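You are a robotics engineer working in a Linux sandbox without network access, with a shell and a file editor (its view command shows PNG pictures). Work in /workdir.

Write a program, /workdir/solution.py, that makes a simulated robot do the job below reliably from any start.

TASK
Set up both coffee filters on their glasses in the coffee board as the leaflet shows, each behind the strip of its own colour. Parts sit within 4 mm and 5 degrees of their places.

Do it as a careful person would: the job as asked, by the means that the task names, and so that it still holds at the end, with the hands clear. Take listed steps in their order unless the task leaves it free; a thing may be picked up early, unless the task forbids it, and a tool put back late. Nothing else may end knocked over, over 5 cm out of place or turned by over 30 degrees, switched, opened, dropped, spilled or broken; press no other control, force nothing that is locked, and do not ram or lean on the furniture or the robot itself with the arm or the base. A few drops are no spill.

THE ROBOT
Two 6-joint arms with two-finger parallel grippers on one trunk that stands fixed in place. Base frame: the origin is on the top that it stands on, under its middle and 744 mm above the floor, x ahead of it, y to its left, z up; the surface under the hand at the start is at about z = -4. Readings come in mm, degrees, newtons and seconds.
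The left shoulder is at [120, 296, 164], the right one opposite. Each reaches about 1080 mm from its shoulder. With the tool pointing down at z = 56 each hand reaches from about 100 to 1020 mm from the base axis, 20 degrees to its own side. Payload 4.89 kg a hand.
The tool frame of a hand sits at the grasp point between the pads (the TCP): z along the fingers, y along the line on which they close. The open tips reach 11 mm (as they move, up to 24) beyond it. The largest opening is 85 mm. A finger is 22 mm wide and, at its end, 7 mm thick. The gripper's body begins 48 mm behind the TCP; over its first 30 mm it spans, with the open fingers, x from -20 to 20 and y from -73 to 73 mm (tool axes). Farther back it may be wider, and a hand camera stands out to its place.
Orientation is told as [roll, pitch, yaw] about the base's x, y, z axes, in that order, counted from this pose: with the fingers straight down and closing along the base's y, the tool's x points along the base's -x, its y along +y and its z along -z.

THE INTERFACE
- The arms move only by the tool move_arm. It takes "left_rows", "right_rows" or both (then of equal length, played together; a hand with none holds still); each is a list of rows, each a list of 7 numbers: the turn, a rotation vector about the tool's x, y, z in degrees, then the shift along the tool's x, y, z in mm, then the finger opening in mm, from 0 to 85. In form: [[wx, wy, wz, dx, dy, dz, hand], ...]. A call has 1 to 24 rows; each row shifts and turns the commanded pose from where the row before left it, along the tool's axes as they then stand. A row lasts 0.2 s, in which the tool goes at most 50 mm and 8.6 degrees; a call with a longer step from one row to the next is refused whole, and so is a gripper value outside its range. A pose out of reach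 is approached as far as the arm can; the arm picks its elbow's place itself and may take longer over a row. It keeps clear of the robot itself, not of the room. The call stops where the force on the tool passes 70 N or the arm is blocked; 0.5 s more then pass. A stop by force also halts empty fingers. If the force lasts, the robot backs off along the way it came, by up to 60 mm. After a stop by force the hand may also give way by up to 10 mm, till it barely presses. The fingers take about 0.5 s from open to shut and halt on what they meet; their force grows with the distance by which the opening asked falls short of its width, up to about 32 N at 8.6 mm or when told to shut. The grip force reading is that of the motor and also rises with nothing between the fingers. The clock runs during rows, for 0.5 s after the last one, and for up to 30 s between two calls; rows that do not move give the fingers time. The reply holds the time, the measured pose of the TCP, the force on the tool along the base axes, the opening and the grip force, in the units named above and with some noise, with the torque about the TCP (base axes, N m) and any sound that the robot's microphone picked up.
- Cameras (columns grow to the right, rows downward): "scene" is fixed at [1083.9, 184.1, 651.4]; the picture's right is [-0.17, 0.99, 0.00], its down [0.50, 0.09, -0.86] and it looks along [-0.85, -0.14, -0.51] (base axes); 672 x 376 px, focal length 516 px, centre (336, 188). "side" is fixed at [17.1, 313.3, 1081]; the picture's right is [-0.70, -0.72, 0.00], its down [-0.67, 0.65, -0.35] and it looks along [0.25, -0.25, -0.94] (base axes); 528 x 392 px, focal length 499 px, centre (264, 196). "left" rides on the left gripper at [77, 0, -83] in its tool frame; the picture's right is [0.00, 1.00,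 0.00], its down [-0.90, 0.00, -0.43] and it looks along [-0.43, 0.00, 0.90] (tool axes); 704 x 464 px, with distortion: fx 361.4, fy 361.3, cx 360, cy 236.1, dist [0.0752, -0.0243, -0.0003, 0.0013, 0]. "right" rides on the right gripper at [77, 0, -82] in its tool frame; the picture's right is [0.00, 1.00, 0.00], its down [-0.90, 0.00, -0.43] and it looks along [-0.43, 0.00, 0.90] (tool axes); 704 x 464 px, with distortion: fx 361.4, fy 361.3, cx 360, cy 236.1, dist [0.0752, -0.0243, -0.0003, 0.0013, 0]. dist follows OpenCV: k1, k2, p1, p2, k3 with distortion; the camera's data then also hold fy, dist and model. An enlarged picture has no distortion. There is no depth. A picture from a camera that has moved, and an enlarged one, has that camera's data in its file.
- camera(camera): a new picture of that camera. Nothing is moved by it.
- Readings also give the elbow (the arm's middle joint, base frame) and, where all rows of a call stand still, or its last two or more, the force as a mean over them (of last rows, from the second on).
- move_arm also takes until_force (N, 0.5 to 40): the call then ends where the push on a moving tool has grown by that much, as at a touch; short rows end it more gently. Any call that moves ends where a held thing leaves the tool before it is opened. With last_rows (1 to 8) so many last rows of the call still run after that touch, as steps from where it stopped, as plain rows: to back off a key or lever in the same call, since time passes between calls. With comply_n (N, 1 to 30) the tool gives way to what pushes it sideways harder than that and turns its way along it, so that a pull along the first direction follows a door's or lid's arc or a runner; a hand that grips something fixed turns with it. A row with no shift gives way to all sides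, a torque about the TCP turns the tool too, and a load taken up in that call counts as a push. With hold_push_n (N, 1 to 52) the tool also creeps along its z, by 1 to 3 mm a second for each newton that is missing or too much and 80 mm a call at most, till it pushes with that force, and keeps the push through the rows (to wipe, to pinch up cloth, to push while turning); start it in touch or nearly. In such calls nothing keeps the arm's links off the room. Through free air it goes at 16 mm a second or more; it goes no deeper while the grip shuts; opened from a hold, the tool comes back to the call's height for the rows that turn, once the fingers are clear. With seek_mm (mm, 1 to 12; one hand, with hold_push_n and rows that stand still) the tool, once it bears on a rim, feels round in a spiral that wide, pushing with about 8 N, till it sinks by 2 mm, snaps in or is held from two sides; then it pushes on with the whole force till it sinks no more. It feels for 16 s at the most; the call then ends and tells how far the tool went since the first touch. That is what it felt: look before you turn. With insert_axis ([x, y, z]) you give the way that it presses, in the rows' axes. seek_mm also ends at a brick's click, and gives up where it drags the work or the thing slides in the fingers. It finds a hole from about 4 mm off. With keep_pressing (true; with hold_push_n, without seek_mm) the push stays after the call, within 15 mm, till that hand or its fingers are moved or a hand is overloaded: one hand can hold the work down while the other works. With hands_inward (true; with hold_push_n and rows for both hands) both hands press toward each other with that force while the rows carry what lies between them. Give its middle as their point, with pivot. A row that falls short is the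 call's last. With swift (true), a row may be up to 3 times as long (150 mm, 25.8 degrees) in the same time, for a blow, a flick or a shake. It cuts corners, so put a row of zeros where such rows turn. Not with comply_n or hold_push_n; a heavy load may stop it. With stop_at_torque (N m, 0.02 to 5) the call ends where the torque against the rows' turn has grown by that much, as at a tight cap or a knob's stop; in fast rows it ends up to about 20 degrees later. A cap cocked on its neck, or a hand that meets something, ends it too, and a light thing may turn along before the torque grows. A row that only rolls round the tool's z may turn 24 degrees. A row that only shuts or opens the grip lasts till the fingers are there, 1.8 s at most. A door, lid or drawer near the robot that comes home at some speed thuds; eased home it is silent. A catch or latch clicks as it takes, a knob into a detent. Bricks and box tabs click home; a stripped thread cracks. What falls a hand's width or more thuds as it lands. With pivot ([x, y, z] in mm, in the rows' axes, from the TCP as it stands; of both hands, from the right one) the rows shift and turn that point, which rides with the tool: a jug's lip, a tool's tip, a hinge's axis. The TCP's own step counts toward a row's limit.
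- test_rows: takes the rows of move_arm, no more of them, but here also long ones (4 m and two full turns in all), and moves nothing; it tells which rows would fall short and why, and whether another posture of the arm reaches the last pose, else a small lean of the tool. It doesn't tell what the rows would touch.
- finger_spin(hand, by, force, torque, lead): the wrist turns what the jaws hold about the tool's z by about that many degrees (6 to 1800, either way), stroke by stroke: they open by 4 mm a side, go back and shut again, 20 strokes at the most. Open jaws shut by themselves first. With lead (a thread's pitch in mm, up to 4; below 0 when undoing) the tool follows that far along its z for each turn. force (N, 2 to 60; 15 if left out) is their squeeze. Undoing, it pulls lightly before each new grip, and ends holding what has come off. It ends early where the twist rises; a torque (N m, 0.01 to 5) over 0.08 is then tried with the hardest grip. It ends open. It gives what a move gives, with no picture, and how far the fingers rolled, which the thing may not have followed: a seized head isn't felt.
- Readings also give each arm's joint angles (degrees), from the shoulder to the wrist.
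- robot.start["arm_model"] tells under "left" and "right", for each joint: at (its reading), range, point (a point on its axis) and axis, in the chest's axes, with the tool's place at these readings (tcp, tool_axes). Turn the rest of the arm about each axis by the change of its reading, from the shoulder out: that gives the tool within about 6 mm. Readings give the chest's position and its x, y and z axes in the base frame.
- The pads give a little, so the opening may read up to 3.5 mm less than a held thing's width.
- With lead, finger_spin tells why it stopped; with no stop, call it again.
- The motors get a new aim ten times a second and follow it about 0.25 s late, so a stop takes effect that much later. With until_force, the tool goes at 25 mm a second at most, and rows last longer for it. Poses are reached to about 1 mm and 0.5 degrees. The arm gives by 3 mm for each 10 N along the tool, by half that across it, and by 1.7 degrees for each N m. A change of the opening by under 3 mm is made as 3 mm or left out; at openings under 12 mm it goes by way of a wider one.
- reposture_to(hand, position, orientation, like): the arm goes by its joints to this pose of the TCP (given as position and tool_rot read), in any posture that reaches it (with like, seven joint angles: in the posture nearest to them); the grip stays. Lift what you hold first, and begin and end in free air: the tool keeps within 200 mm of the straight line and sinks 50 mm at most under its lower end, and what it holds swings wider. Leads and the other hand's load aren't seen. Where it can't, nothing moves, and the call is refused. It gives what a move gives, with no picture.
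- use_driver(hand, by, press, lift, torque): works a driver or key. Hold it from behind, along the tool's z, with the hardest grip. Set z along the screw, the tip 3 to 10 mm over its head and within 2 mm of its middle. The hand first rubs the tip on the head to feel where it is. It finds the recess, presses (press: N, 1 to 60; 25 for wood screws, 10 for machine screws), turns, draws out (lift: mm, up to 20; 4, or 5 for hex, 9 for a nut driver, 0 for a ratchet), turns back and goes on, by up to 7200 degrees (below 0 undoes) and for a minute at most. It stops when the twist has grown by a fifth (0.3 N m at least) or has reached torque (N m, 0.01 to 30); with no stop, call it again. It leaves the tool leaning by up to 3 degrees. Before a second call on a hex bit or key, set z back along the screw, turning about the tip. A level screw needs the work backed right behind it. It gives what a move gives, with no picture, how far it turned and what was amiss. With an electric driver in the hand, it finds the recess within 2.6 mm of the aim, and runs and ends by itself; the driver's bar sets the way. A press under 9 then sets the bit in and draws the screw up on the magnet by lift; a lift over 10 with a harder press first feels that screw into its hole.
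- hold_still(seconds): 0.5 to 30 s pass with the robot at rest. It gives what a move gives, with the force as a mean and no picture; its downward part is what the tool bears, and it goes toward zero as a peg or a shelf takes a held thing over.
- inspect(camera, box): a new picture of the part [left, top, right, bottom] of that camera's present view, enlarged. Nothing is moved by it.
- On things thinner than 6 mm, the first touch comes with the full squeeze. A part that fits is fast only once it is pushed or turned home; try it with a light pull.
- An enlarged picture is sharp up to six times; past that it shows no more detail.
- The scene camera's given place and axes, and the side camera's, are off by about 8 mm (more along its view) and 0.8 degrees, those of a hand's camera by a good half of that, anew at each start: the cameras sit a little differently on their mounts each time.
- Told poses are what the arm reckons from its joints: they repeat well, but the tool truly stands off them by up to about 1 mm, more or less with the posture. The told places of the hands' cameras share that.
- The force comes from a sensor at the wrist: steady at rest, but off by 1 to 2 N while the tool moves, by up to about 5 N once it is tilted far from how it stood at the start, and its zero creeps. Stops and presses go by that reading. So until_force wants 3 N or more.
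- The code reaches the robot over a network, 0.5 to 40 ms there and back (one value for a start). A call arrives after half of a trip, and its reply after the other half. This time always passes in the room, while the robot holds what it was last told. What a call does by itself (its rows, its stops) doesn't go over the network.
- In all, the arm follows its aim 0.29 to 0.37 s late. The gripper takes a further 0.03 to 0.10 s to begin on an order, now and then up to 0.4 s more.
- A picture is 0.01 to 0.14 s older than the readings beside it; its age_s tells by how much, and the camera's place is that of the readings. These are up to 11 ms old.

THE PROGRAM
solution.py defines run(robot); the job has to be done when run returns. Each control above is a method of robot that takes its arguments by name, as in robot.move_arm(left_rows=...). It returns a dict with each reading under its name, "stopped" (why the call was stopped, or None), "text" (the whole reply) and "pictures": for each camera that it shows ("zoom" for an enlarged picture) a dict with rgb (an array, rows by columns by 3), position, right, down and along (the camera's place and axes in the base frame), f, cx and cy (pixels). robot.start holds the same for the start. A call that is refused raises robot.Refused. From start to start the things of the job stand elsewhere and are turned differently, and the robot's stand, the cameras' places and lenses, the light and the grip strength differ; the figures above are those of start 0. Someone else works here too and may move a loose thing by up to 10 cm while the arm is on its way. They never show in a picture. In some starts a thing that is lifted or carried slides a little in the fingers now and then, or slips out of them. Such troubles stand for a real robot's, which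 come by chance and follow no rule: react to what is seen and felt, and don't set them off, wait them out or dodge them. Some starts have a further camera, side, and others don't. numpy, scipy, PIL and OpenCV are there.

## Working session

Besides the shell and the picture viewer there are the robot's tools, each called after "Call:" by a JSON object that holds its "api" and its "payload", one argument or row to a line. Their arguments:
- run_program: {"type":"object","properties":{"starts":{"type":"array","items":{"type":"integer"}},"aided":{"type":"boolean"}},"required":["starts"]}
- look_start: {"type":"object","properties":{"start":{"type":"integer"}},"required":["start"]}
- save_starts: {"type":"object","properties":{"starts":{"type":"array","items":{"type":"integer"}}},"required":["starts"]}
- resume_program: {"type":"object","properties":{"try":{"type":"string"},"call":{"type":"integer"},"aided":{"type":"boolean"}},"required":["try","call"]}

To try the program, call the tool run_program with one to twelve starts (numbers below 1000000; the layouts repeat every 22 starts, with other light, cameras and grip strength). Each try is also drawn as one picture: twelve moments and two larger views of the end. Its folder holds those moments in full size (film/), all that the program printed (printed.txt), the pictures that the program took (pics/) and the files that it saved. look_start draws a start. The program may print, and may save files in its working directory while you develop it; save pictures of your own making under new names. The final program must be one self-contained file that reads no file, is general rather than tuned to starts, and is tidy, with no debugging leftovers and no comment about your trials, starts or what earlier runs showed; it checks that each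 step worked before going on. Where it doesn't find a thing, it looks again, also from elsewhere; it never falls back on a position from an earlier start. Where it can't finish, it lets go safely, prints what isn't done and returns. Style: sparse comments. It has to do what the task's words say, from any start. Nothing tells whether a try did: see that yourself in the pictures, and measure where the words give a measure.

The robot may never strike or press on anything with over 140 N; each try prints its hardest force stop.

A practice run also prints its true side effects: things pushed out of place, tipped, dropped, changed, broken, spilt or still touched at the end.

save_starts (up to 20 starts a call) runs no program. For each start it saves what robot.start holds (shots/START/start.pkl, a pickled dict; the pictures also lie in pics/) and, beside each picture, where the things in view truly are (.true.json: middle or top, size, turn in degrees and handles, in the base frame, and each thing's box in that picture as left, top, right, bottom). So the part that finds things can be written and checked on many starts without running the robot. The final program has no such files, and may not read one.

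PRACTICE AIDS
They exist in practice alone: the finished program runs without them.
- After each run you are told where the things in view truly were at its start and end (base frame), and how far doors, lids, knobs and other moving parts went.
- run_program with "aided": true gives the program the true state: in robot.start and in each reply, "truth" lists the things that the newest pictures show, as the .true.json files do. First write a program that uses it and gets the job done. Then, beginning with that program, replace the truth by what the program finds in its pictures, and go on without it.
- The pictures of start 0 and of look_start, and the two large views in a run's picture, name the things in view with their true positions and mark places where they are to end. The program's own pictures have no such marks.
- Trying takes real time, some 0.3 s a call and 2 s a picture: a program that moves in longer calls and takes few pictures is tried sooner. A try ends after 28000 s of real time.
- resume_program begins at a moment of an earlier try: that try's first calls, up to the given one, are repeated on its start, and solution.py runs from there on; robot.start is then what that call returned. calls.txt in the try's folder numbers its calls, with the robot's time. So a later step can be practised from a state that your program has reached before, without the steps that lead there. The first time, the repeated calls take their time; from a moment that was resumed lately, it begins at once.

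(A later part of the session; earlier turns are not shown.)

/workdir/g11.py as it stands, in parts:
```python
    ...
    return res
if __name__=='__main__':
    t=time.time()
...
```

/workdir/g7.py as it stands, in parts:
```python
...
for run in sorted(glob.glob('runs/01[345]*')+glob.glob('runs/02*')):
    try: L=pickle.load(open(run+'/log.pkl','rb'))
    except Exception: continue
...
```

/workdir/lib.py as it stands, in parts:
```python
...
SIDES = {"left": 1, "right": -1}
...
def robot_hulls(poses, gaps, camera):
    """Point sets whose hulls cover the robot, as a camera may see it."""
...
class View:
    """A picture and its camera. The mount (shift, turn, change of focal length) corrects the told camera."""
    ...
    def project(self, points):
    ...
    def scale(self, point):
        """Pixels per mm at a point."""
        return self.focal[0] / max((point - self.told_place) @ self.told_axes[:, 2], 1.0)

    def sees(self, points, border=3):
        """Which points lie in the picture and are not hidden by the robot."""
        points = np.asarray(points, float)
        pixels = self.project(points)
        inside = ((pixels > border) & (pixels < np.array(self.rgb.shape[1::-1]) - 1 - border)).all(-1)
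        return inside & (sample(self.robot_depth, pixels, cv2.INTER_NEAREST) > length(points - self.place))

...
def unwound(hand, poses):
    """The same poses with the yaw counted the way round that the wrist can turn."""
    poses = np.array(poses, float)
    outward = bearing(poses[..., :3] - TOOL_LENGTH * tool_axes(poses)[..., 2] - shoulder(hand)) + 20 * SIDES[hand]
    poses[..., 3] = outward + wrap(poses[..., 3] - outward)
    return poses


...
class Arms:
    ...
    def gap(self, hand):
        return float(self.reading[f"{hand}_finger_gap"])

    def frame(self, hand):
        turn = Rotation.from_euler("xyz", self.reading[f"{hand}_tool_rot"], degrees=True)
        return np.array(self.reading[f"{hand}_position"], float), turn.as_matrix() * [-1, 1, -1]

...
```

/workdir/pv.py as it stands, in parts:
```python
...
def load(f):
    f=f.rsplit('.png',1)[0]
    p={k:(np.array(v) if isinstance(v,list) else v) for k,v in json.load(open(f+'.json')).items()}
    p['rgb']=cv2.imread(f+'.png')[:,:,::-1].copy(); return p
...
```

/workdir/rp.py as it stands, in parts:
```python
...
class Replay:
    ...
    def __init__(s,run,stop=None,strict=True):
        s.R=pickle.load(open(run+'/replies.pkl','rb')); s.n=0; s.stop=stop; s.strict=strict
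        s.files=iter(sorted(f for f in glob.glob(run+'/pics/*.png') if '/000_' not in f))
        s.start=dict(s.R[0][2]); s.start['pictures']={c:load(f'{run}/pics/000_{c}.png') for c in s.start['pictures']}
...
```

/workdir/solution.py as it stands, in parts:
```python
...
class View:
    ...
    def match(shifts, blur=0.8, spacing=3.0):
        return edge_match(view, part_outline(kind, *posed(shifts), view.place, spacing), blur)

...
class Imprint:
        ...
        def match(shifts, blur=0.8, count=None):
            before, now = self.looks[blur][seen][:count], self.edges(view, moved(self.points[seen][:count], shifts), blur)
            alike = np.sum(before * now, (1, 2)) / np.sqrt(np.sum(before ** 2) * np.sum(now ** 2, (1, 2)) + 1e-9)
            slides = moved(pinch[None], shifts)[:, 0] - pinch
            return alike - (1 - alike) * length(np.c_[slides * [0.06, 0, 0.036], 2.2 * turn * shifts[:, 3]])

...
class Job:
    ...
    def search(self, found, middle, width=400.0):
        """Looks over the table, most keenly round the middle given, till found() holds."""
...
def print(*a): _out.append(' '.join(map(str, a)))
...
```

Call:
{"api": "run_program", "payload": {
  "starts": [310,311,312,313,314,315,316,317],
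  "aided": true
}}

```text
start 310: the program ran to its end; ended at 589 s after 395 calls; force stops 0; side effects: none; picture: runs/026_start310/film.png
truly, at the start (base frame, mm): coffee glass middle [281.0, 137.0, 31.0], turned -57.0 degrees; silver filter plate middle [451.0, -212.0, 4.0], turned 68.0 degrees; silver filter chamber middle [377.0, 170.0, 21.0], turned -24.0 degrees; silver filter press middle [389.0, -453.0, 9.0], turned 38.0 degrees; silver filter lid middle [236.0, 422.0, 7.0], turned 80.0 degrees; coffee glass middle [276.0, -275.0, 31.0], turned 13.0 degrees; gold filter plate middle [148.0, 150.0, 4.0], turned -66.0 degrees; gold filter chamber middle [442.0, -89.0, 21.0], turned 40.0 degrees; gold filter press middle [274.0, 302.0, 9.0], turned 128.0 degrees; gold filter lid middle [371.0, -349.0, 7.0], turned 97.0 degrees; coffee filter leaflet middle [628.0, 18.0, 126.0], turned -85.0 degrees; coffee board middle [297.0, -56.0, 4.0], turned -81.0 degrees
truly, at the end (base frame, mm): coffee glass middle [454.0, -129.0, 20.0], turned -83.0 degrees; silver filter plate middle [303.0, -208.0, 9.0], turned 26.0 degrees; silver filter chamber middle [163.0, -94.0, 20.0], turned -90.0 degrees; silver filter press middle [389.0, -95.0, 7.0], turned 139.0 degrees; silver filter lid middle [170.0, 28.0, 7.0], turned 125.0 degrees; coffee glass middle [333.0, 112.0, 37.0], turned -125.0 degrees; gold filter plate middle [371.0, -21.0, 14.0], turned 91.0 degrees; gold filter chamber middle [308.0, -121.0, 33.0], turned -170.0 degrees; gold filter press middle [161.0, -135.0, 7.0], turned 106.0 degrees; gold filter lid middle [283.0, -17.0, 29.0], turned -135.0 degrees; coffee board middle [297.0, -56.0, 4.0], turned -81.0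 degrees

start 311: the program ran to its end; ended at 464 s after 278 calls; force stops 0; side effects: none; picture: runs/026_start311/film.png
truly, at the start (base frame, mm): coffee glass middle [395.0, 44.0, 32.0], turned -97.0 degrees; silver filter plate middle [-45.0, -337.0, 5.0], turned -13.0 degrees; silver filter chamber middle [130.0, 218.0, 22.0], turned -39.0 degrees; silver filter press middle [204.0, -398.0, 11.0], turned 74.0 degrees; silver filter lid middle [15.0, 120.0, 8.0], turned 72.0 degrees; coffee glass middle [229.0, -285.0, 32.0], turned -1.0 degrees; gold filter plate middle [216.0, 357.0, 5.0], turned 159.0 degrees; gold filter chamber middle [290.0, -197.0, 22.0], turned 156.0 degrees; gold filter press middle [340.0, 199.0, 11.0], turned 109.0 degrees; gold filter lid middle [128.0, -311.0, 8.0], turned -154.0 degrees; coffee filter leaflet middle [522.0, -148.0, 127.0], turned -110.0 degrees; coffee board middle [195.0, -51.0, 6.0], turned -104.0 degrees
truly, at the end (base frame, mm): coffee glass middle [395.0, 44.0, 32.0], turned -97.0 degrees; silver filter plate middle [18.0, -283.0, 5.0], turned -159.0 degrees; silver filter chamber middle [294.0, 4.0, 31.0], turned -92.0 degrees; silver filter press middle [204.0, -399.0, 11.0], turned 71.0 degrees; silver filter lid middle [353.0, -128.0, 8.0], turned 22.0 degrees; coffee glass middle [52.0, -110.0, 22.0], turned 76.0 degrees; gold filter plate middle [216.0, 357.0, 5.0], turned 159.0 degrees; gold filter chamber middle [290.0, -197.0, 22.0], turned 156.0 degrees; gold filter press middle [7.0, -206.0, 8.0], turned -178.0 degrees; gold filter lid middle [155.0, 151.0, 10.0], turned -112.0 degrees; coffee filter leaflet middle [522.0, -148.0, 127.0], turned -110.0 degrees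; coffee board middle [195.0, -51.0, 6.0], turned -104.0 degrees

start 312: the program ran to its end; ended at 623 s after 417 calls; force stops 0; side effects: none; picture: runs/026_start312/film.png
truly, at the start (base frame, mm): coffee glass middle [364.0, 183.0, 37.0], turned -118.0 degrees; silver filter plate middle [187.0, -279.0, 10.0], turned 150.0 degrees; silver filter chamber middle [407.0, -50.0, 27.0], turned -172.0 degrees; silver filter press middle [97.0, -78.0, 15.0], turned -36.0 degrees; silver filter lid middle [222.0, 396.0, 13.0], turned 36.0 degrees; coffee glass middle [443.0, -162.0, 37.0], turned 99.0 degrees; gold filter plate middle [25.0, 240.0, 10.0], turned 16.0 degrees; gold filter chamber middle [421.0, -312.0, 27.0], turned -2.0 degrees; gold filter press middle [89.0, 145.0, 15.0], turned 4.0 degrees; gold filter lid middle [382.0, -428.0, 13.0], turned 32.0 degrees; coffee filter leaflet middle [573.0, 98.0, 132.0], turned -85.0 degrees; coffee board middle [254.0, -3.0, 10.0], turned -84.0 degrees
truly, at the end (base frame, mm): coffee glass middle [226.0, -225.0, 26.0], turned -177.0 degrees; silver filter plate middle [323.0, 79.0, 20.0], turned 78.0 degrees; silver filter chamber middle [127.0, 2.0, 26.0], turned -102.0 degrees; silver filter press middle [301.0, -141.0, 26.0], turned -80.0 degrees; silver filter lid middle [188.0, -101.0, 23.0], turned -136.0 degrees; coffee glass middle [393.0, 19.0, 26.0], turned -88.0 degrees; gold filter plate middle [247.0, 61.0, 23.0], turned -112.0 degrees; gold filter chamber middle [122.0, 103.0, 26.0], turned -86.0 degrees; gold filter press middle [367.0, -36.0, 13.0], turned -177.0 degrees; gold filter lid middle [352.0, -258.0, 15.0], turned -28.0 degrees; coffee board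 middle [254.0, -3.0, 10.0], turned -84.0 degrees; coffee filter leaflet middle [573.0, 98.0, 132.0], turned -85.0 degrees

start 313: the program ran to its end; ended at 716 s after 409 calls; force stops 0; side effects: none; picture: runs/026_start313/film.png
truly, at the start (base frame, mm): coffee glass middle [340.0, 76.0, 31.0], turned -133.0 degrees; silver filter plate middle [97.0, -253.0, 4.0], turned 135.0 degrees; silver filter chamber middle [103.0, 212.0, 21.0], turned -175.0 degrees; silver filter press middle [1.0, -122.0, 9.0], turned -157.0 degrees; silver filter lid middle [440.0, 347.0, 7.0], turned -40.0 degrees; coffee glass middle [260.0, -184.0, 31.0], turned -98.0 degrees; gold filter plate middle [194.0, 425.0, 4.0], turned -48.0 degrees; gold filter chamber middle [355.0, -123.0, 21.0], turned 108.0 degrees; gold filter press middle [413.0, 219.0, 9.0], turned -142.0 degrees; gold filter lid middle [231.0, -413.0, 7.0], turned -130.0 degrees; coffee filter leaflet middle [551.0, -74.0, 126.0], turned -94.0 degrees; coffee board middle [201.0, -5.0, 4.0], turned -94.0 degrees
truly, at the end (base frame, mm): coffee glass middle [347.0, 102.0, 21.0], turned -93.0 degrees; silver filter plate middle [288.0, 175.0, 4.0], turned 30.0 degrees; silver filter chamber middle [287.0, 38.0, 30.0], turned -54.0 degrees; silver filter press middle [436.0, -122.0, 7.0], turned 171.0 degrees; silver filter lid middle [440.0, 347.0, 7.0], turned -40.0 degrees; coffee glass middle [192.0, -69.0, 48.0], turned 132.0 degrees; gold filter plate middle [87.0, -133.0, 4.0], turned -16.0 degrees; gold filter chamber middle [112.0, 157.0, 20.0], turned -162.0 degrees; gold filter press middle [220.0, -161.0, 9.0], turned 52.0 degrees; gold filter lid middle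 [339.0, -69.0, 7.0], turned -6.0 degrees; coffee board middle [201.0, -5.0, 4.0], turned -94.0 degrees; coffee filter leaflet middle [551.0, -74.0, 126.0], turned -94.0 degrees

start 314: the program ran to its end; ended at 394 s after 253 calls; force stops 0; side effects: none; picture: runs/026_start314/film.png
truly, at the start (base frame, mm): coffee glass middle [338.0, 118.0, 32.0], turned 32.0 degrees; silver filter plate middle [165.0, -520.0, 5.0], turned 31.0 degrees; silver filter chamber middle [466.0, 145.0, 22.0], turned 174.0 degrees; silver filter press middle [170.0, -338.0, 10.0], turned -176.0 degrees; silver filter lid middle [273.0, 287.0, 8.0], turned -156.0 degrees; coffee glass middle [286.0, -319.0, 32.0], turned 119.0 degrees; gold filter plate middle [149.0, 120.0, 5.0], turned 10.0 degrees; gold filter chamber middle [418.0, -328.0, 22.0], turned -115.0 degrees; gold filter press middle [453.0, 300.0, 10.0], turned -83.0 degrees; gold filter lid middle [294.0, -501.0, 8.0], turned -144.0 degrees; coffee board middle [270.0, -109.0, 5.0], turned -91.0 degrees; coffee filter leaflet middle [595.0, -176.0, 127.0], turned -92.0 degrees
truly, at the end (base frame, mm): coffee glass middle [259.0, -56.0, 54.0], turned 78.0 degrees; silver filter plate middle [169.0, -523.0, 5.0], turned 23.0 degrees; silver filter chamber middle [355.0, -48.0, 30.0], turned 51.0 degrees; silver filter press middle [169.0, -338.0, 10.0], turned -178.0 degrees; silver filter lid middle [135.0, 15.0, 9.0], turned 110.0 degrees; coffee glass middle [286.0, -319.0, 32.0], turned 119.0 degrees; gold filter plate middle [149.0, 120.0, 5.0], turned 10.0 degrees; gold filter chamber middle [152.0, -133.0, 21.0], turned 88.0 degrees; gold filter press middle [267.0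, -175.0, 22.0], turned -5.0 degrees; gold filter lid middle [439.0, -190.0, 9.0], turned 128.0 degrees; coffee filter leaflet middle [595.0, -176.0, 127.0], turned -92.0 degrees; coffee board middle [270.0, -109.0, 5.0], turned -91.0 degrees

start 315: the program ran to its end; ended at 713 s after 374 calls; force stops 0; side effects: none; picture: runs/026_start315/film.png
truly, at the start (base frame, mm): coffee glass middle [294.0, 152.0, 29.0], turned -115.0 degrees; silver filter plate middle [186.0, -297.0, 2.0], turned -11.0 degrees; silver filter chamber middle [457.0, 238.0, 19.0], turned 126.0 degrees; silver filter press middle [129.0, -81.0, 7.0], turned -13.0 degrees; silver filter lid middle [99.0, 26.0, 5.0], turned 161.0 degrees; coffee glass middle [317.0, -235.0, 29.0], turned -105.0 degrees; gold filter plate middle [298.0, 308.0, 2.0], turned 155.0 degrees; gold filter chamber middle [318.0, -500.0, 19.0], turned -94.0 degrees; gold filter press middle [174.0, 213.0, 7.0], turned 26.0 degrees; gold filter lid middle [158.0, -203.0, 5.0], turned -90.0 degrees; coffee filter leaflet middle [531.0, -79.0, 124.0], turned -79.0 degrees; coffee board middle [277.0, -41.0, 2.0], turned -93.0 degrees
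truly, at the end (base frame, mm): coffee glass middle [259.0, -241.0, 18.0], turned -37.0 degrees; silver filter plate middle [63.0, -63.0, 2.0], turned 33.0 degrees; silver filter chamber middle [359.0, -5.0, 28.0], turned 6.0 degrees; silver filter press middle [122.0, 25.0, 5.0], turned -162.0 degrees; silver filter lid middle [338.0, 255.0, 7.0], turned -79.0 degrees; coffee glass middle [375.0, 57.0, 35.0], turned 24.0 degrees; gold filter plate middle [356.0, -99.0, 7.0], turned 148.0 degrees; gold filter chamber middle [247.0, 113.0, 28.0], turned 178.0 degrees; gold filter press middle [416.0, -456.0, 5.0], turned 103.0 degrees; gold filter lid middle [101.0, -142.0, 7.0], turned -83.0 degrees; coffee board middle [277.0, -41.0, 2.0], turned -93.0 degrees; coffee filter leaflet middle [532.0, -79.0, 124.0], turned -79.0 degrees

start 316: the program ran to its end; ended at 434 s after 257 calls; force stops 0; side effects: none; picture: runs/026_start316/film.png
truly, at the start (base frame, mm): coffee glass middle [363.0, 110.0, 37.0], turned -91.0 degrees; silver filter plate middle [333.0, -403.0, 10.0], turned -19.0 degrees; silver filter chamber middle [192.0, 414.0, 27.0], turned 38.0 degrees; silver filter press middle [156.0, -140.0, 15.0], turned 17.0 degrees; silver filter lid middle [420.0, 272.0, 13.0], turned 39.0 degrees; coffee glass middle [366.0, -278.0, 37.0], turned -94.0 degrees; gold filter plate middle [231.0, 134.0, 10.0], turned -117.0 degrees; gold filter chamber middle [424.0, -97.0, 27.0], turned -179.0 degrees; gold filter press middle [462.0, -3.0, 15.0], turned 111.0 degrees; gold filter lid middle [189.0, -290.0, 13.0], turned 61.0 degrees; coffee filter leaflet middle [634.0, 49.0, 132.0], turned -89.0 degrees
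truly, at the end (base frame, mm): coffee glass middle [293.0, -18.0, 49.0], turned -122.0 degrees; silver filter plate middle [294.0, -18.0, 88.0], turned -80.0 degrees; silver filter chamber middle [246.0, 398.0, 27.0], turned 37.0 degrees; silver filter press middle [152.0, -141.0, 15.0], turned 16.0 degrees; silver filter lid middle [198.0, -363.0, 13.0], turned 52.0 degrees; coffee glass middle [297.0, -148.0, 49.0], turned -164.0 degrees; gold filter plate middle [329.0, 230.0, 10.0], turned -53.0 degrees; gold filter chamber middle [184.0, -122.0, 28.0], turned -106.0 degrees; gold filter press middle [462.0, -3.0, 15.0], turned 111.0 degrees; gold filter lid middle [301.0, -228.0, 23.0], turned 154.0 degrees; coffee board middle [295.0, -83.0, 10.0], turned -89.0 degrees

start 317: the program ran to its end; ended at 292 s after 190 calls; force stops 0; side effects: none; picture: runs/026_start317/film.png
truly, at the start (base frame, mm): coffee glass middle [241.0, 176.0, 37.0], turned -139.0 degrees; silver filter plate middle [-106.0, -249.0, 10.0], turned -151.0 degrees; silver filter chamber middle [276.0, 421.0, 27.0], turned -50.0 degrees; silver filter press middle [67.0, -266.0, 15.0], turned 175.0 degrees; silver filter lid middle [373.0, 318.0, 13.0], turned 168.0 degrees; coffee glass middle [270.0, -254.0, 37.0], turned 173.0 degrees; gold filter plate middle [334.0, 12.0, 10.0], turned -28.0 degrees; gold filter chamber middle [182.0, -321.0, 27.0], turned -177.0 degrees; gold filter press middle [90.0, 283.0, 15.0], turned 96.0 degrees; gold filter lid middle [186.0, -221.0, 13.0], turned 151.0 degrees; coffee filter leaflet middle [535.0, -116.0, 132.0], turned -103.0 degrees; coffee board middle [187.0, -32.0, 10.0], turned -102.0 degrees
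truly, at the end (base frame, mm): coffee glass middle [314.0, -74.0, 26.0], turned 39.0 degrees; silver filter plate middle [-106.0, -249.0, 10.0], turned -151.0 degrees; silver filter chamber middle [229.0, 310.0, 27.0], turned -14.0 degrees; silver filter press middle [67.0, -266.0, 15.0], turned 175.0 degrees; silver filter lid middle [327.0, 156.0, 13.0], turned -30.0 degrees; coffee glass middle [375.0, 27.0, 26.0], turned 167.0 degrees; gold filter plate middle [78.0, -49.0, 10.0], turned -179.0 degrees; gold filter chamber middle [182.0, -321.0, 27.0], turned -177.0 degrees; gold filter press middle [90.0, 283.0, 15.0], turned 96.0 degrees; gold filter lid middle [204.0, -224.0, 13.0], turned 173.0 degrees; coffee board middle [187.0, -32.0, 10.0], turned -102.0 degrees; coffee filter leaflet middle [535.0, -116.0, 132.0], turned -103.0 degrees
```

```bash
cd /workdir && cp good_025.py solution.py; for d in runs/026_*; do grep -H "TOSS\|Error" $d/out.txt | sed 's/runs.026_start//; s/.out.txt:TOSS//; s/filter //; s/silver //; s/gold //' ; done | python -c "
import sys,re
R=[]
for l in sys.stdin:
    m=re.match(r'(\d+) (\d+) (\w+) (\w+) from \[(.*?)\] lean (\S+) -> (.*)',l)
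    if not m: print(l[:150]); continue
    s,i,mode,k,p,lean,rest=m.groups(); z=p.split()[-1]
    t=re.search(r\"'tilt', (\d+), 'low', (\S+), 'moved', (\d+)\",rest)
    R.append((mode,k,f'{s}.{i}:z{z[:-1]}/{lean}>'+('t%s,l%s,m%s'%t.groups() if t else 'None')))
import itertools
for key,g in itertools.groupby(sorted(R),key=lambda r:r[:2]): print(key,' '.join(r[2] for r in g))
"
```

```text
('edge', 'chamber') 310.11:z66/0>t88,l-11,m136 310.4:z28/0>t0,l12,m1 311.6:z26/0>t34,l-5,m14 312.0:z48/0>t88,l-8,m74 312.8:z47/0>t88,l-11,m61 313.2:z33/0>t34,l-8,m16 313.6:z50/0>t88,l-11,m145 314.10:z36/0>t88,l-13,m61 314.11:z34/0>t34,l-8,m15 315.12:z28/0>t34,l-2,m14 315.7:z29/0>t41,l-4,m16 316.3:z54/0>t83,l-9,m45
('edge', 'glass') 310.10:z46/0>t87,l-16,m79 310.6:z41/0>t31,l-7,m34 311.4:z48/0>t87,l-14,m75 312.1:z56/0>t87,l-15,m78 312.7:z41/0>t87,l-6,m78 313.13:z32/0>t87,l-9,m76 313.8:z45/0>t15,l8,m17 314.8:z95/0>t0,l22,m1 315.3:z35/0>t21,l7,m17 315.4:z48/0>t28,l-7,m25 317.0:z59/0>t87,l-5,m75 317.11:z108/0>t87,l-3,m101
('edge', 'lid') 310.5:z25/0>t37,l-11,m14 310.8:z26/0>t0,l22,m0 312.10:z40/0>t37,l-11,m16 316.0:z45/0>t37,l-11,m6
('edge', 'plate') 310.3:z25/0>t31,l-12,m15 310.9:z49/0>t16,l-7,m4 312.6:z31/0>t0,l13,m9 312.9:z56/0>t31,l-14,m9 315.11:z32/0>t16,l-8,m7
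('edge', 'press') 310.7:z42/0>t121,l-21,m56 312.11:z47/0>t48,l0,m17 312.3:z43/0>t121,l-18,m50 313.9:z39/0>t0,l0,m21 314.9:z53/0>t0,l12,m1
('flip', 'lid') 314.12:z37/108>t138,l-17,m26
('flip', 'plate') 313.10:z47/108>t180,l0,m54 316.4:z53/108>t0,l0,m66
('flip', 'press') 311.3:z-5/108>t0,l0,m314 313.12:z30/108>t0,l0,m391 314.13:z-6/108>t0,l0,m324
('high', 'lid') 311.1:z224/13>t180,l0,m8 311.2:z103/-4>t138,l-22,m37 312.2:z125/7>t138,l-14,m28 313.5:z108/-2>t0,l0,m29 314.0:z210/-31>t138,l-17,m28 315.2:z231/8>t138,l-17,m34 315.5:z103/5>t138,l-14,m37 316.1:z135/-14>t0,l0,m17 317.1:z188/0>t0,l0,m42
('high', 'plate') 311.5:z117/-16>t0,l0,m47 312.4:z101/18>t0,l0,m45 312.5:z216/-6>t0,l0,m57 313.11:z223/4>t0,l0,m60 313.3:z179/10>t0,l0,m40 313.7:z159/-4>t0,l0,m25 315.0:z250/13>t0,l0,m44 315.8:z287/3>t0,l0,m100 317.2:z136/7>t0,l0,m57
('high', 'press') 310.1:z218/3>t121,l-15,m132 310.2:z97/8>t0,l0,m19 311.0:z188/-3>t0,l0,m0 311.7:z256/-3>t121,l-22,m20 313.0:z247/4>t121,l-21,m115 313.1:z139/-9>t0,l0,m24 313.4:z266/0>t0,l0,m1 315.1:z229/16>t121,l-23,m2 315.6:z124/4>t121,l-17,m17
```

```bash
cd /workdir && cat pv.py | head -20; cat > k2.py <<'E'
import pickle,glob,numpy as np,cv2
from lib import *
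from pv import load
def pictures(run):
    L=pickle.load(open(run+'/log.pkl','rb')); L=[e for e in L if e['n']>0]
    F=sorted((f for f in glob.glob(run+'/pics/*.png') if '/000_' not in f))
    assert len(F)==len(L),(len(F),len(L))
    for e,f in zip(L,F):
        if e['cam'] in SIDES and e['truth']: yield f,e
def view(f,e,mount=np.zeros(7)):
    r=e['reading']; poses={h:unwound(h,np.r_[r[h+'_position'],r[h+'_tool_rot'][2],r[h+'_tool_rot'][1]]) for h in SIDES}
    return View(load(f),mount,robot_hulls(poses,{h:r[h+'_finger_gap'] for h in SIDES},e['cam']))
def things(e): return e['truth'] if isinstance(e['truth'],list) else e['truth']['things']
def crop(v,c,half=50,size=200):
    u=v.project(c); h=max(4,int(half*v.scale(c)))
    return cv2.resize(cv2.getRectSubPix(np.ascontiguousarray(v.rgb[...,::-1]),(2*h,2*h),tuple(map(float,u))),(size,size),interpolation=cv2.INTER_CUBIC),u,size/2/h
def sheet(T,cols=7):
    while len(T)%cols: T.append(T[0]*0)
    cv2.imwrite('v/a.png',np.vstack([np.hstack(T[i:i+cols]) for i in range(0,len(T),cols)]))
if __name__=='__main__':
    T=[]
    for run in sorted(glob.glob('runs/026_*')):
        last={}
        for f,e in pictures(run):
            if e['tag'].startswith('toss'): last[e['tag']]=f,e
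        for tag,(f,e) in last.items():
            v=view(f,e); c=[t for t in things(e) if tag.split('|')[-1] in t['name'] and t['tilt']>3 and not 80<t['tilt']<90 and v.sees(np.array(t['centre']))]
            if c:
                im=crop(v,np.array(c[0]['centre']))[0]; cv2.putText(im,f"{run[-3:]}.{tag.split('|')[1]} t{c[0]['tilt']}",(3,14),0,.5,(0,255,255)); T.append((c[0]['name'].split()[-1],c[0]['tilt'],im))
    sheet([t[2] for t in sorted(T,key=lambda t:t[:2])])
E
OMP_NUM_THREADS=1 python k2.py
```

```text
from xlib import *
import json
def load(f):
    f=f.rsplit('.png',1)[0]
    p={k:(np.array(v) if isinstance(v,list) else v) for k,v in json.load(open(f+'.json')).items()}
    p['rgb']=cv2.imread(f+'.png')[:,:,::-1].copy(); return p
def plane(p,o,a,b,ra,rb,s,grid=10):
    A,B=np.meshgrid(np.arange(ra[0],ra[1],1/s),np.arange(rb[1],rb[0],-1/s))
    uv=proj(p,np.array(o)+A[...,None]*np.array(a)+B[...,None]*np.array(b)).astype(np.float32)-0.5
    im=cv2.remap(p['rgb'][:,:,::-1].copy(),uv[...,0],uv[...,1],cv2.INTER_CUBIC)
    if grid:
        ov=im.copy()
        for x in range(int(np.ceil(ra[0]/grid))*grid,ra[1],grid):
            u=int(round((x-ra[0])*s)); cv2.line(ov,(u,0),(u,9999),(255,255,0) if x else (0,0,255)); 
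        for y in range(int(np.ceil(rb[0]/grid))*grid,rb[1],grid):
            v=int(round((rb[1]-y)*s)); cv2.line(ov,(0,v),(9999,v),(255,255,0) if y else (0,0,255))
        im=cv2.addWeighted(im,.65,ov,.35,0)
        for x in range(int(np.ceil(ra[0]/grid))*grid,ra[1],grid): cv2.putText(im,str(x),(int((x-ra[0])*s)+1,10),0,.35,(0,255,255))
        for y in range(int(np.ceil(rb[0]/grid))*grid,rb[1],grid): cv2.putText(im,str(y),(0,int((rb[1]-y)*s)-1),0,.35,(0,255,255))
    return im
```

View /workdir/v/a.png

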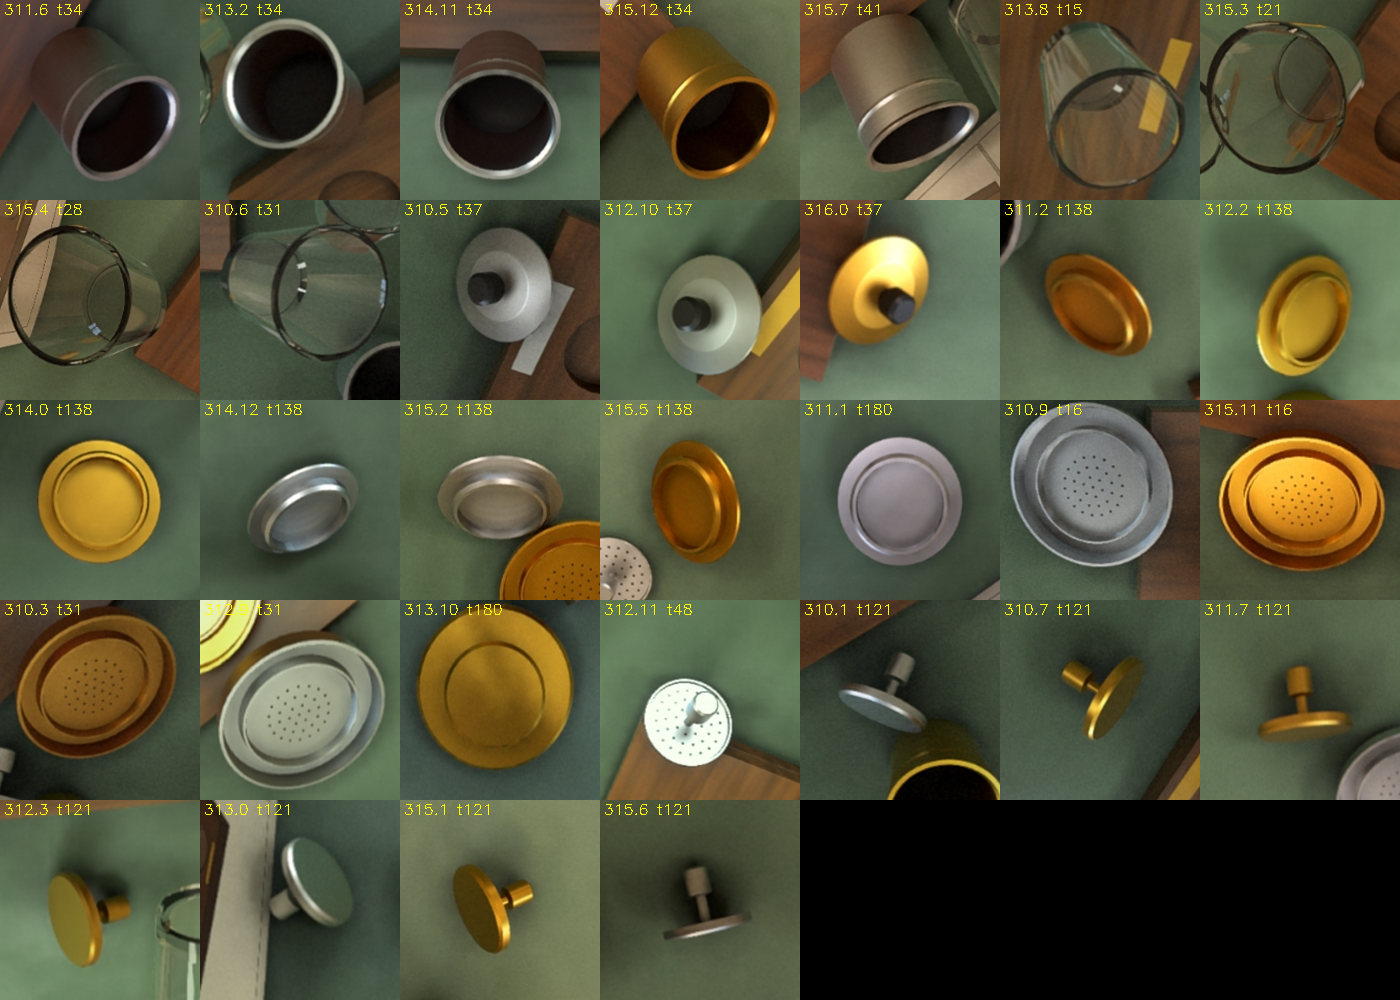

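```bash
cd /workdir && grep -n "def climb" -A16 src/40_room.py && cat src/56_survey.py && cat > k3.py <<'E'
# dataset: replay each toss run to get mounts + known board, list askew truth things per picture
import pickle,glob,numpy as np
from k2 import *
D=[]
for run in sorted(glob.glob('runs/026_*')):
    R=pickle.load(open(run+'/replies.pkl','rb')); t0=R[0][2]['truth']; t0=t0 if isinstance(t0,list) else t0['things']
    level=np.median([t['foot_top_z'][0] for t in t0 if 'leaflet' not in t['name']]); known={}
    for f,e in pictures(run):
        for t in things(e):
            if t['name'] in('coffee board','coffee filter leaflet'): known[t['name']]=t
        if e['tag'].startswith('toss'): D.append(dict(run=run,f=f,e=e,level=level,board=known['coffee board'],leaflet=known.get('coffee filter leaflet')))
pickle.dump(D,open('toss.pkl','wb')); print(len(D)); print(D[0]['board'],D[0]['leaflet'])
E
OMP_NUM_THREADS=1 python k3.py
```

```text
5:def climb(score, start, steps, rounds=6):
6-    """Pattern search; the score takes many candidates at once."""
7-    best, steps = np.array(start, float), np.array(steps, float)
8-    moves = grid(*[(0, -1, 1) if step else (0,) for step in steps])
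9-    for _ in range(rounds):
10-        for _ in range(10):
11-            scores = score(best + moves * steps)
12-            best += moves[scores.argmax()] * steps
13-            if scores.argmax() == 0:
14-                break
15-        steps *= 0.6
16-    return best, scores.max()
17-
18-
19-def find_table(views, level):
20-    """The table top as an upright frame at its middle, and its half sizes."""
21-    step = 12


class Survey:
    """Places the marks that were sighted, and learns from them how the hands' cameras sit and how high the table is."""

    def __init__(self):
        self.state = np.zeros(15)
        self.spread = np.array([4, 4, 6, 0.45, 0.45, 0.45, 0.004] * 2 + [8.0])
        self.mounts = {"left": self.state[:7], "right": self.state[7:14]}
        self.marks, self.sightings = {}, []

    @property
    def level(self):
        return self.state[14]

    def add(self, key, hand, view, point, height, depth_error):
        """Notes a sighting of a mark that lies at a known height over the table."""
        local = (point - view.place) @ view.axes / [1, 1, 1 + view.mount[6]]
        number = self.marks.setdefault(key, len(self.sightings))
        self.sightings.append([number, hand == "right", view.told_place, view.told_axes, local, height, depth_error])

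    def solve(self, state, table, weights=1.0):
        """The marks' places, and how far each sighting is off them in units of its error."""
        numbers, right, places, axes, local, heights, depth_errors = table
        mounts = state[:14].reshape(2, 7)[right.astype(int)]
        local = Rotation.from_rotvec(mounts[:, 3:6], degrees=True).apply(local * (1 + mounts[:, 6:] * UP))
        points = places + np.einsum("nij,nj->ni", axes, local + mounts[:, :3]) - (state[14] + heights)[:, None] * UP
        rays = np.einsum("nij,nj->ni", axes, unit(local))
        along, distances = rays[:, :, None] * rays[:, None], length(local)[:, None, None]
        trust = (np.eye(3) - along) / np.hypot(0.45, distances / 700) + along / (distances * depth_errors[:, None, None])
        pull = (trust @ trust)[:, :2] * np.reshape(weights, (-1, 1, 1))
        matrices, sums = np.tile(1e-9 * np.eye(2), (len(points), 1, 1)), np.zeros((len(points), 2, 1))
        np.add.at(matrices, numbers, pull[..., :2])
        np.add.at(sums, numbers, pull @ points[..., None])
        spots = np.linalg.solve(matrices, sums)[..., 0]
        points[:, :2] -= spots[numbers]
        return spots, np.einsum("nij,nj->ni", trust, points)

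    def adjust(self, fresh=0):
        """Gives each mark's x and y. One of the fresh sightings that disagrees shows that its mark has moved."""
        table = [np.array(column) for column in zip(*self.sightings)]

        def errors(scaled):
            off = self.solve(scaled * self.spread, table)[1]
            return np.r_[(off / (1 + length(off)[:, None] ** 2 / 4) ** 0.25).ravel(), scaled]

        result = optimize.least_squares(errors, self.state / self.spread, ftol=1e-4)
        self.state[:] = result.x * self.spread
        numbers, off = table[0], length(self.solve(self.state, table)[1])
        for k in range(len(numbers) - fresh, len(numbers)):
            if off[numbers == numbers[k]][-2:].max() > 5:
                self.marks = {key: k if number == numbers[k] else number for key, number in self.marks.items()}
                self.sightings[k][0] = numbers[k] = k
        # The arm's own error changes with its posture, so the latest sightings count most.
        ages = np.triu(numbers[:, None] == numbers, 1).sum(1)
        spots, _ = self.solve(self.state, table, 0.25 ** ages)
        return {key: spots[number] for key, number in self.marks.items()}
214
{'name': 'coffee board', 'centre': [297.0, -56.0, 4.0], 'size': [250.0, 110.0, 22.0], 'yaw': -81.0, 'tilt': 0, 'foot_top_z': [-7.0, 15.0]} {'name': 'coffee filter leaflet', 'centre': [628.0, 18.0, 126.0], 'size': [420.0, 193.0, 265.0], 'yaw': -85.0, 'tilt': 0, 'foot_top_z': [-7.0, 258.0]}
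```

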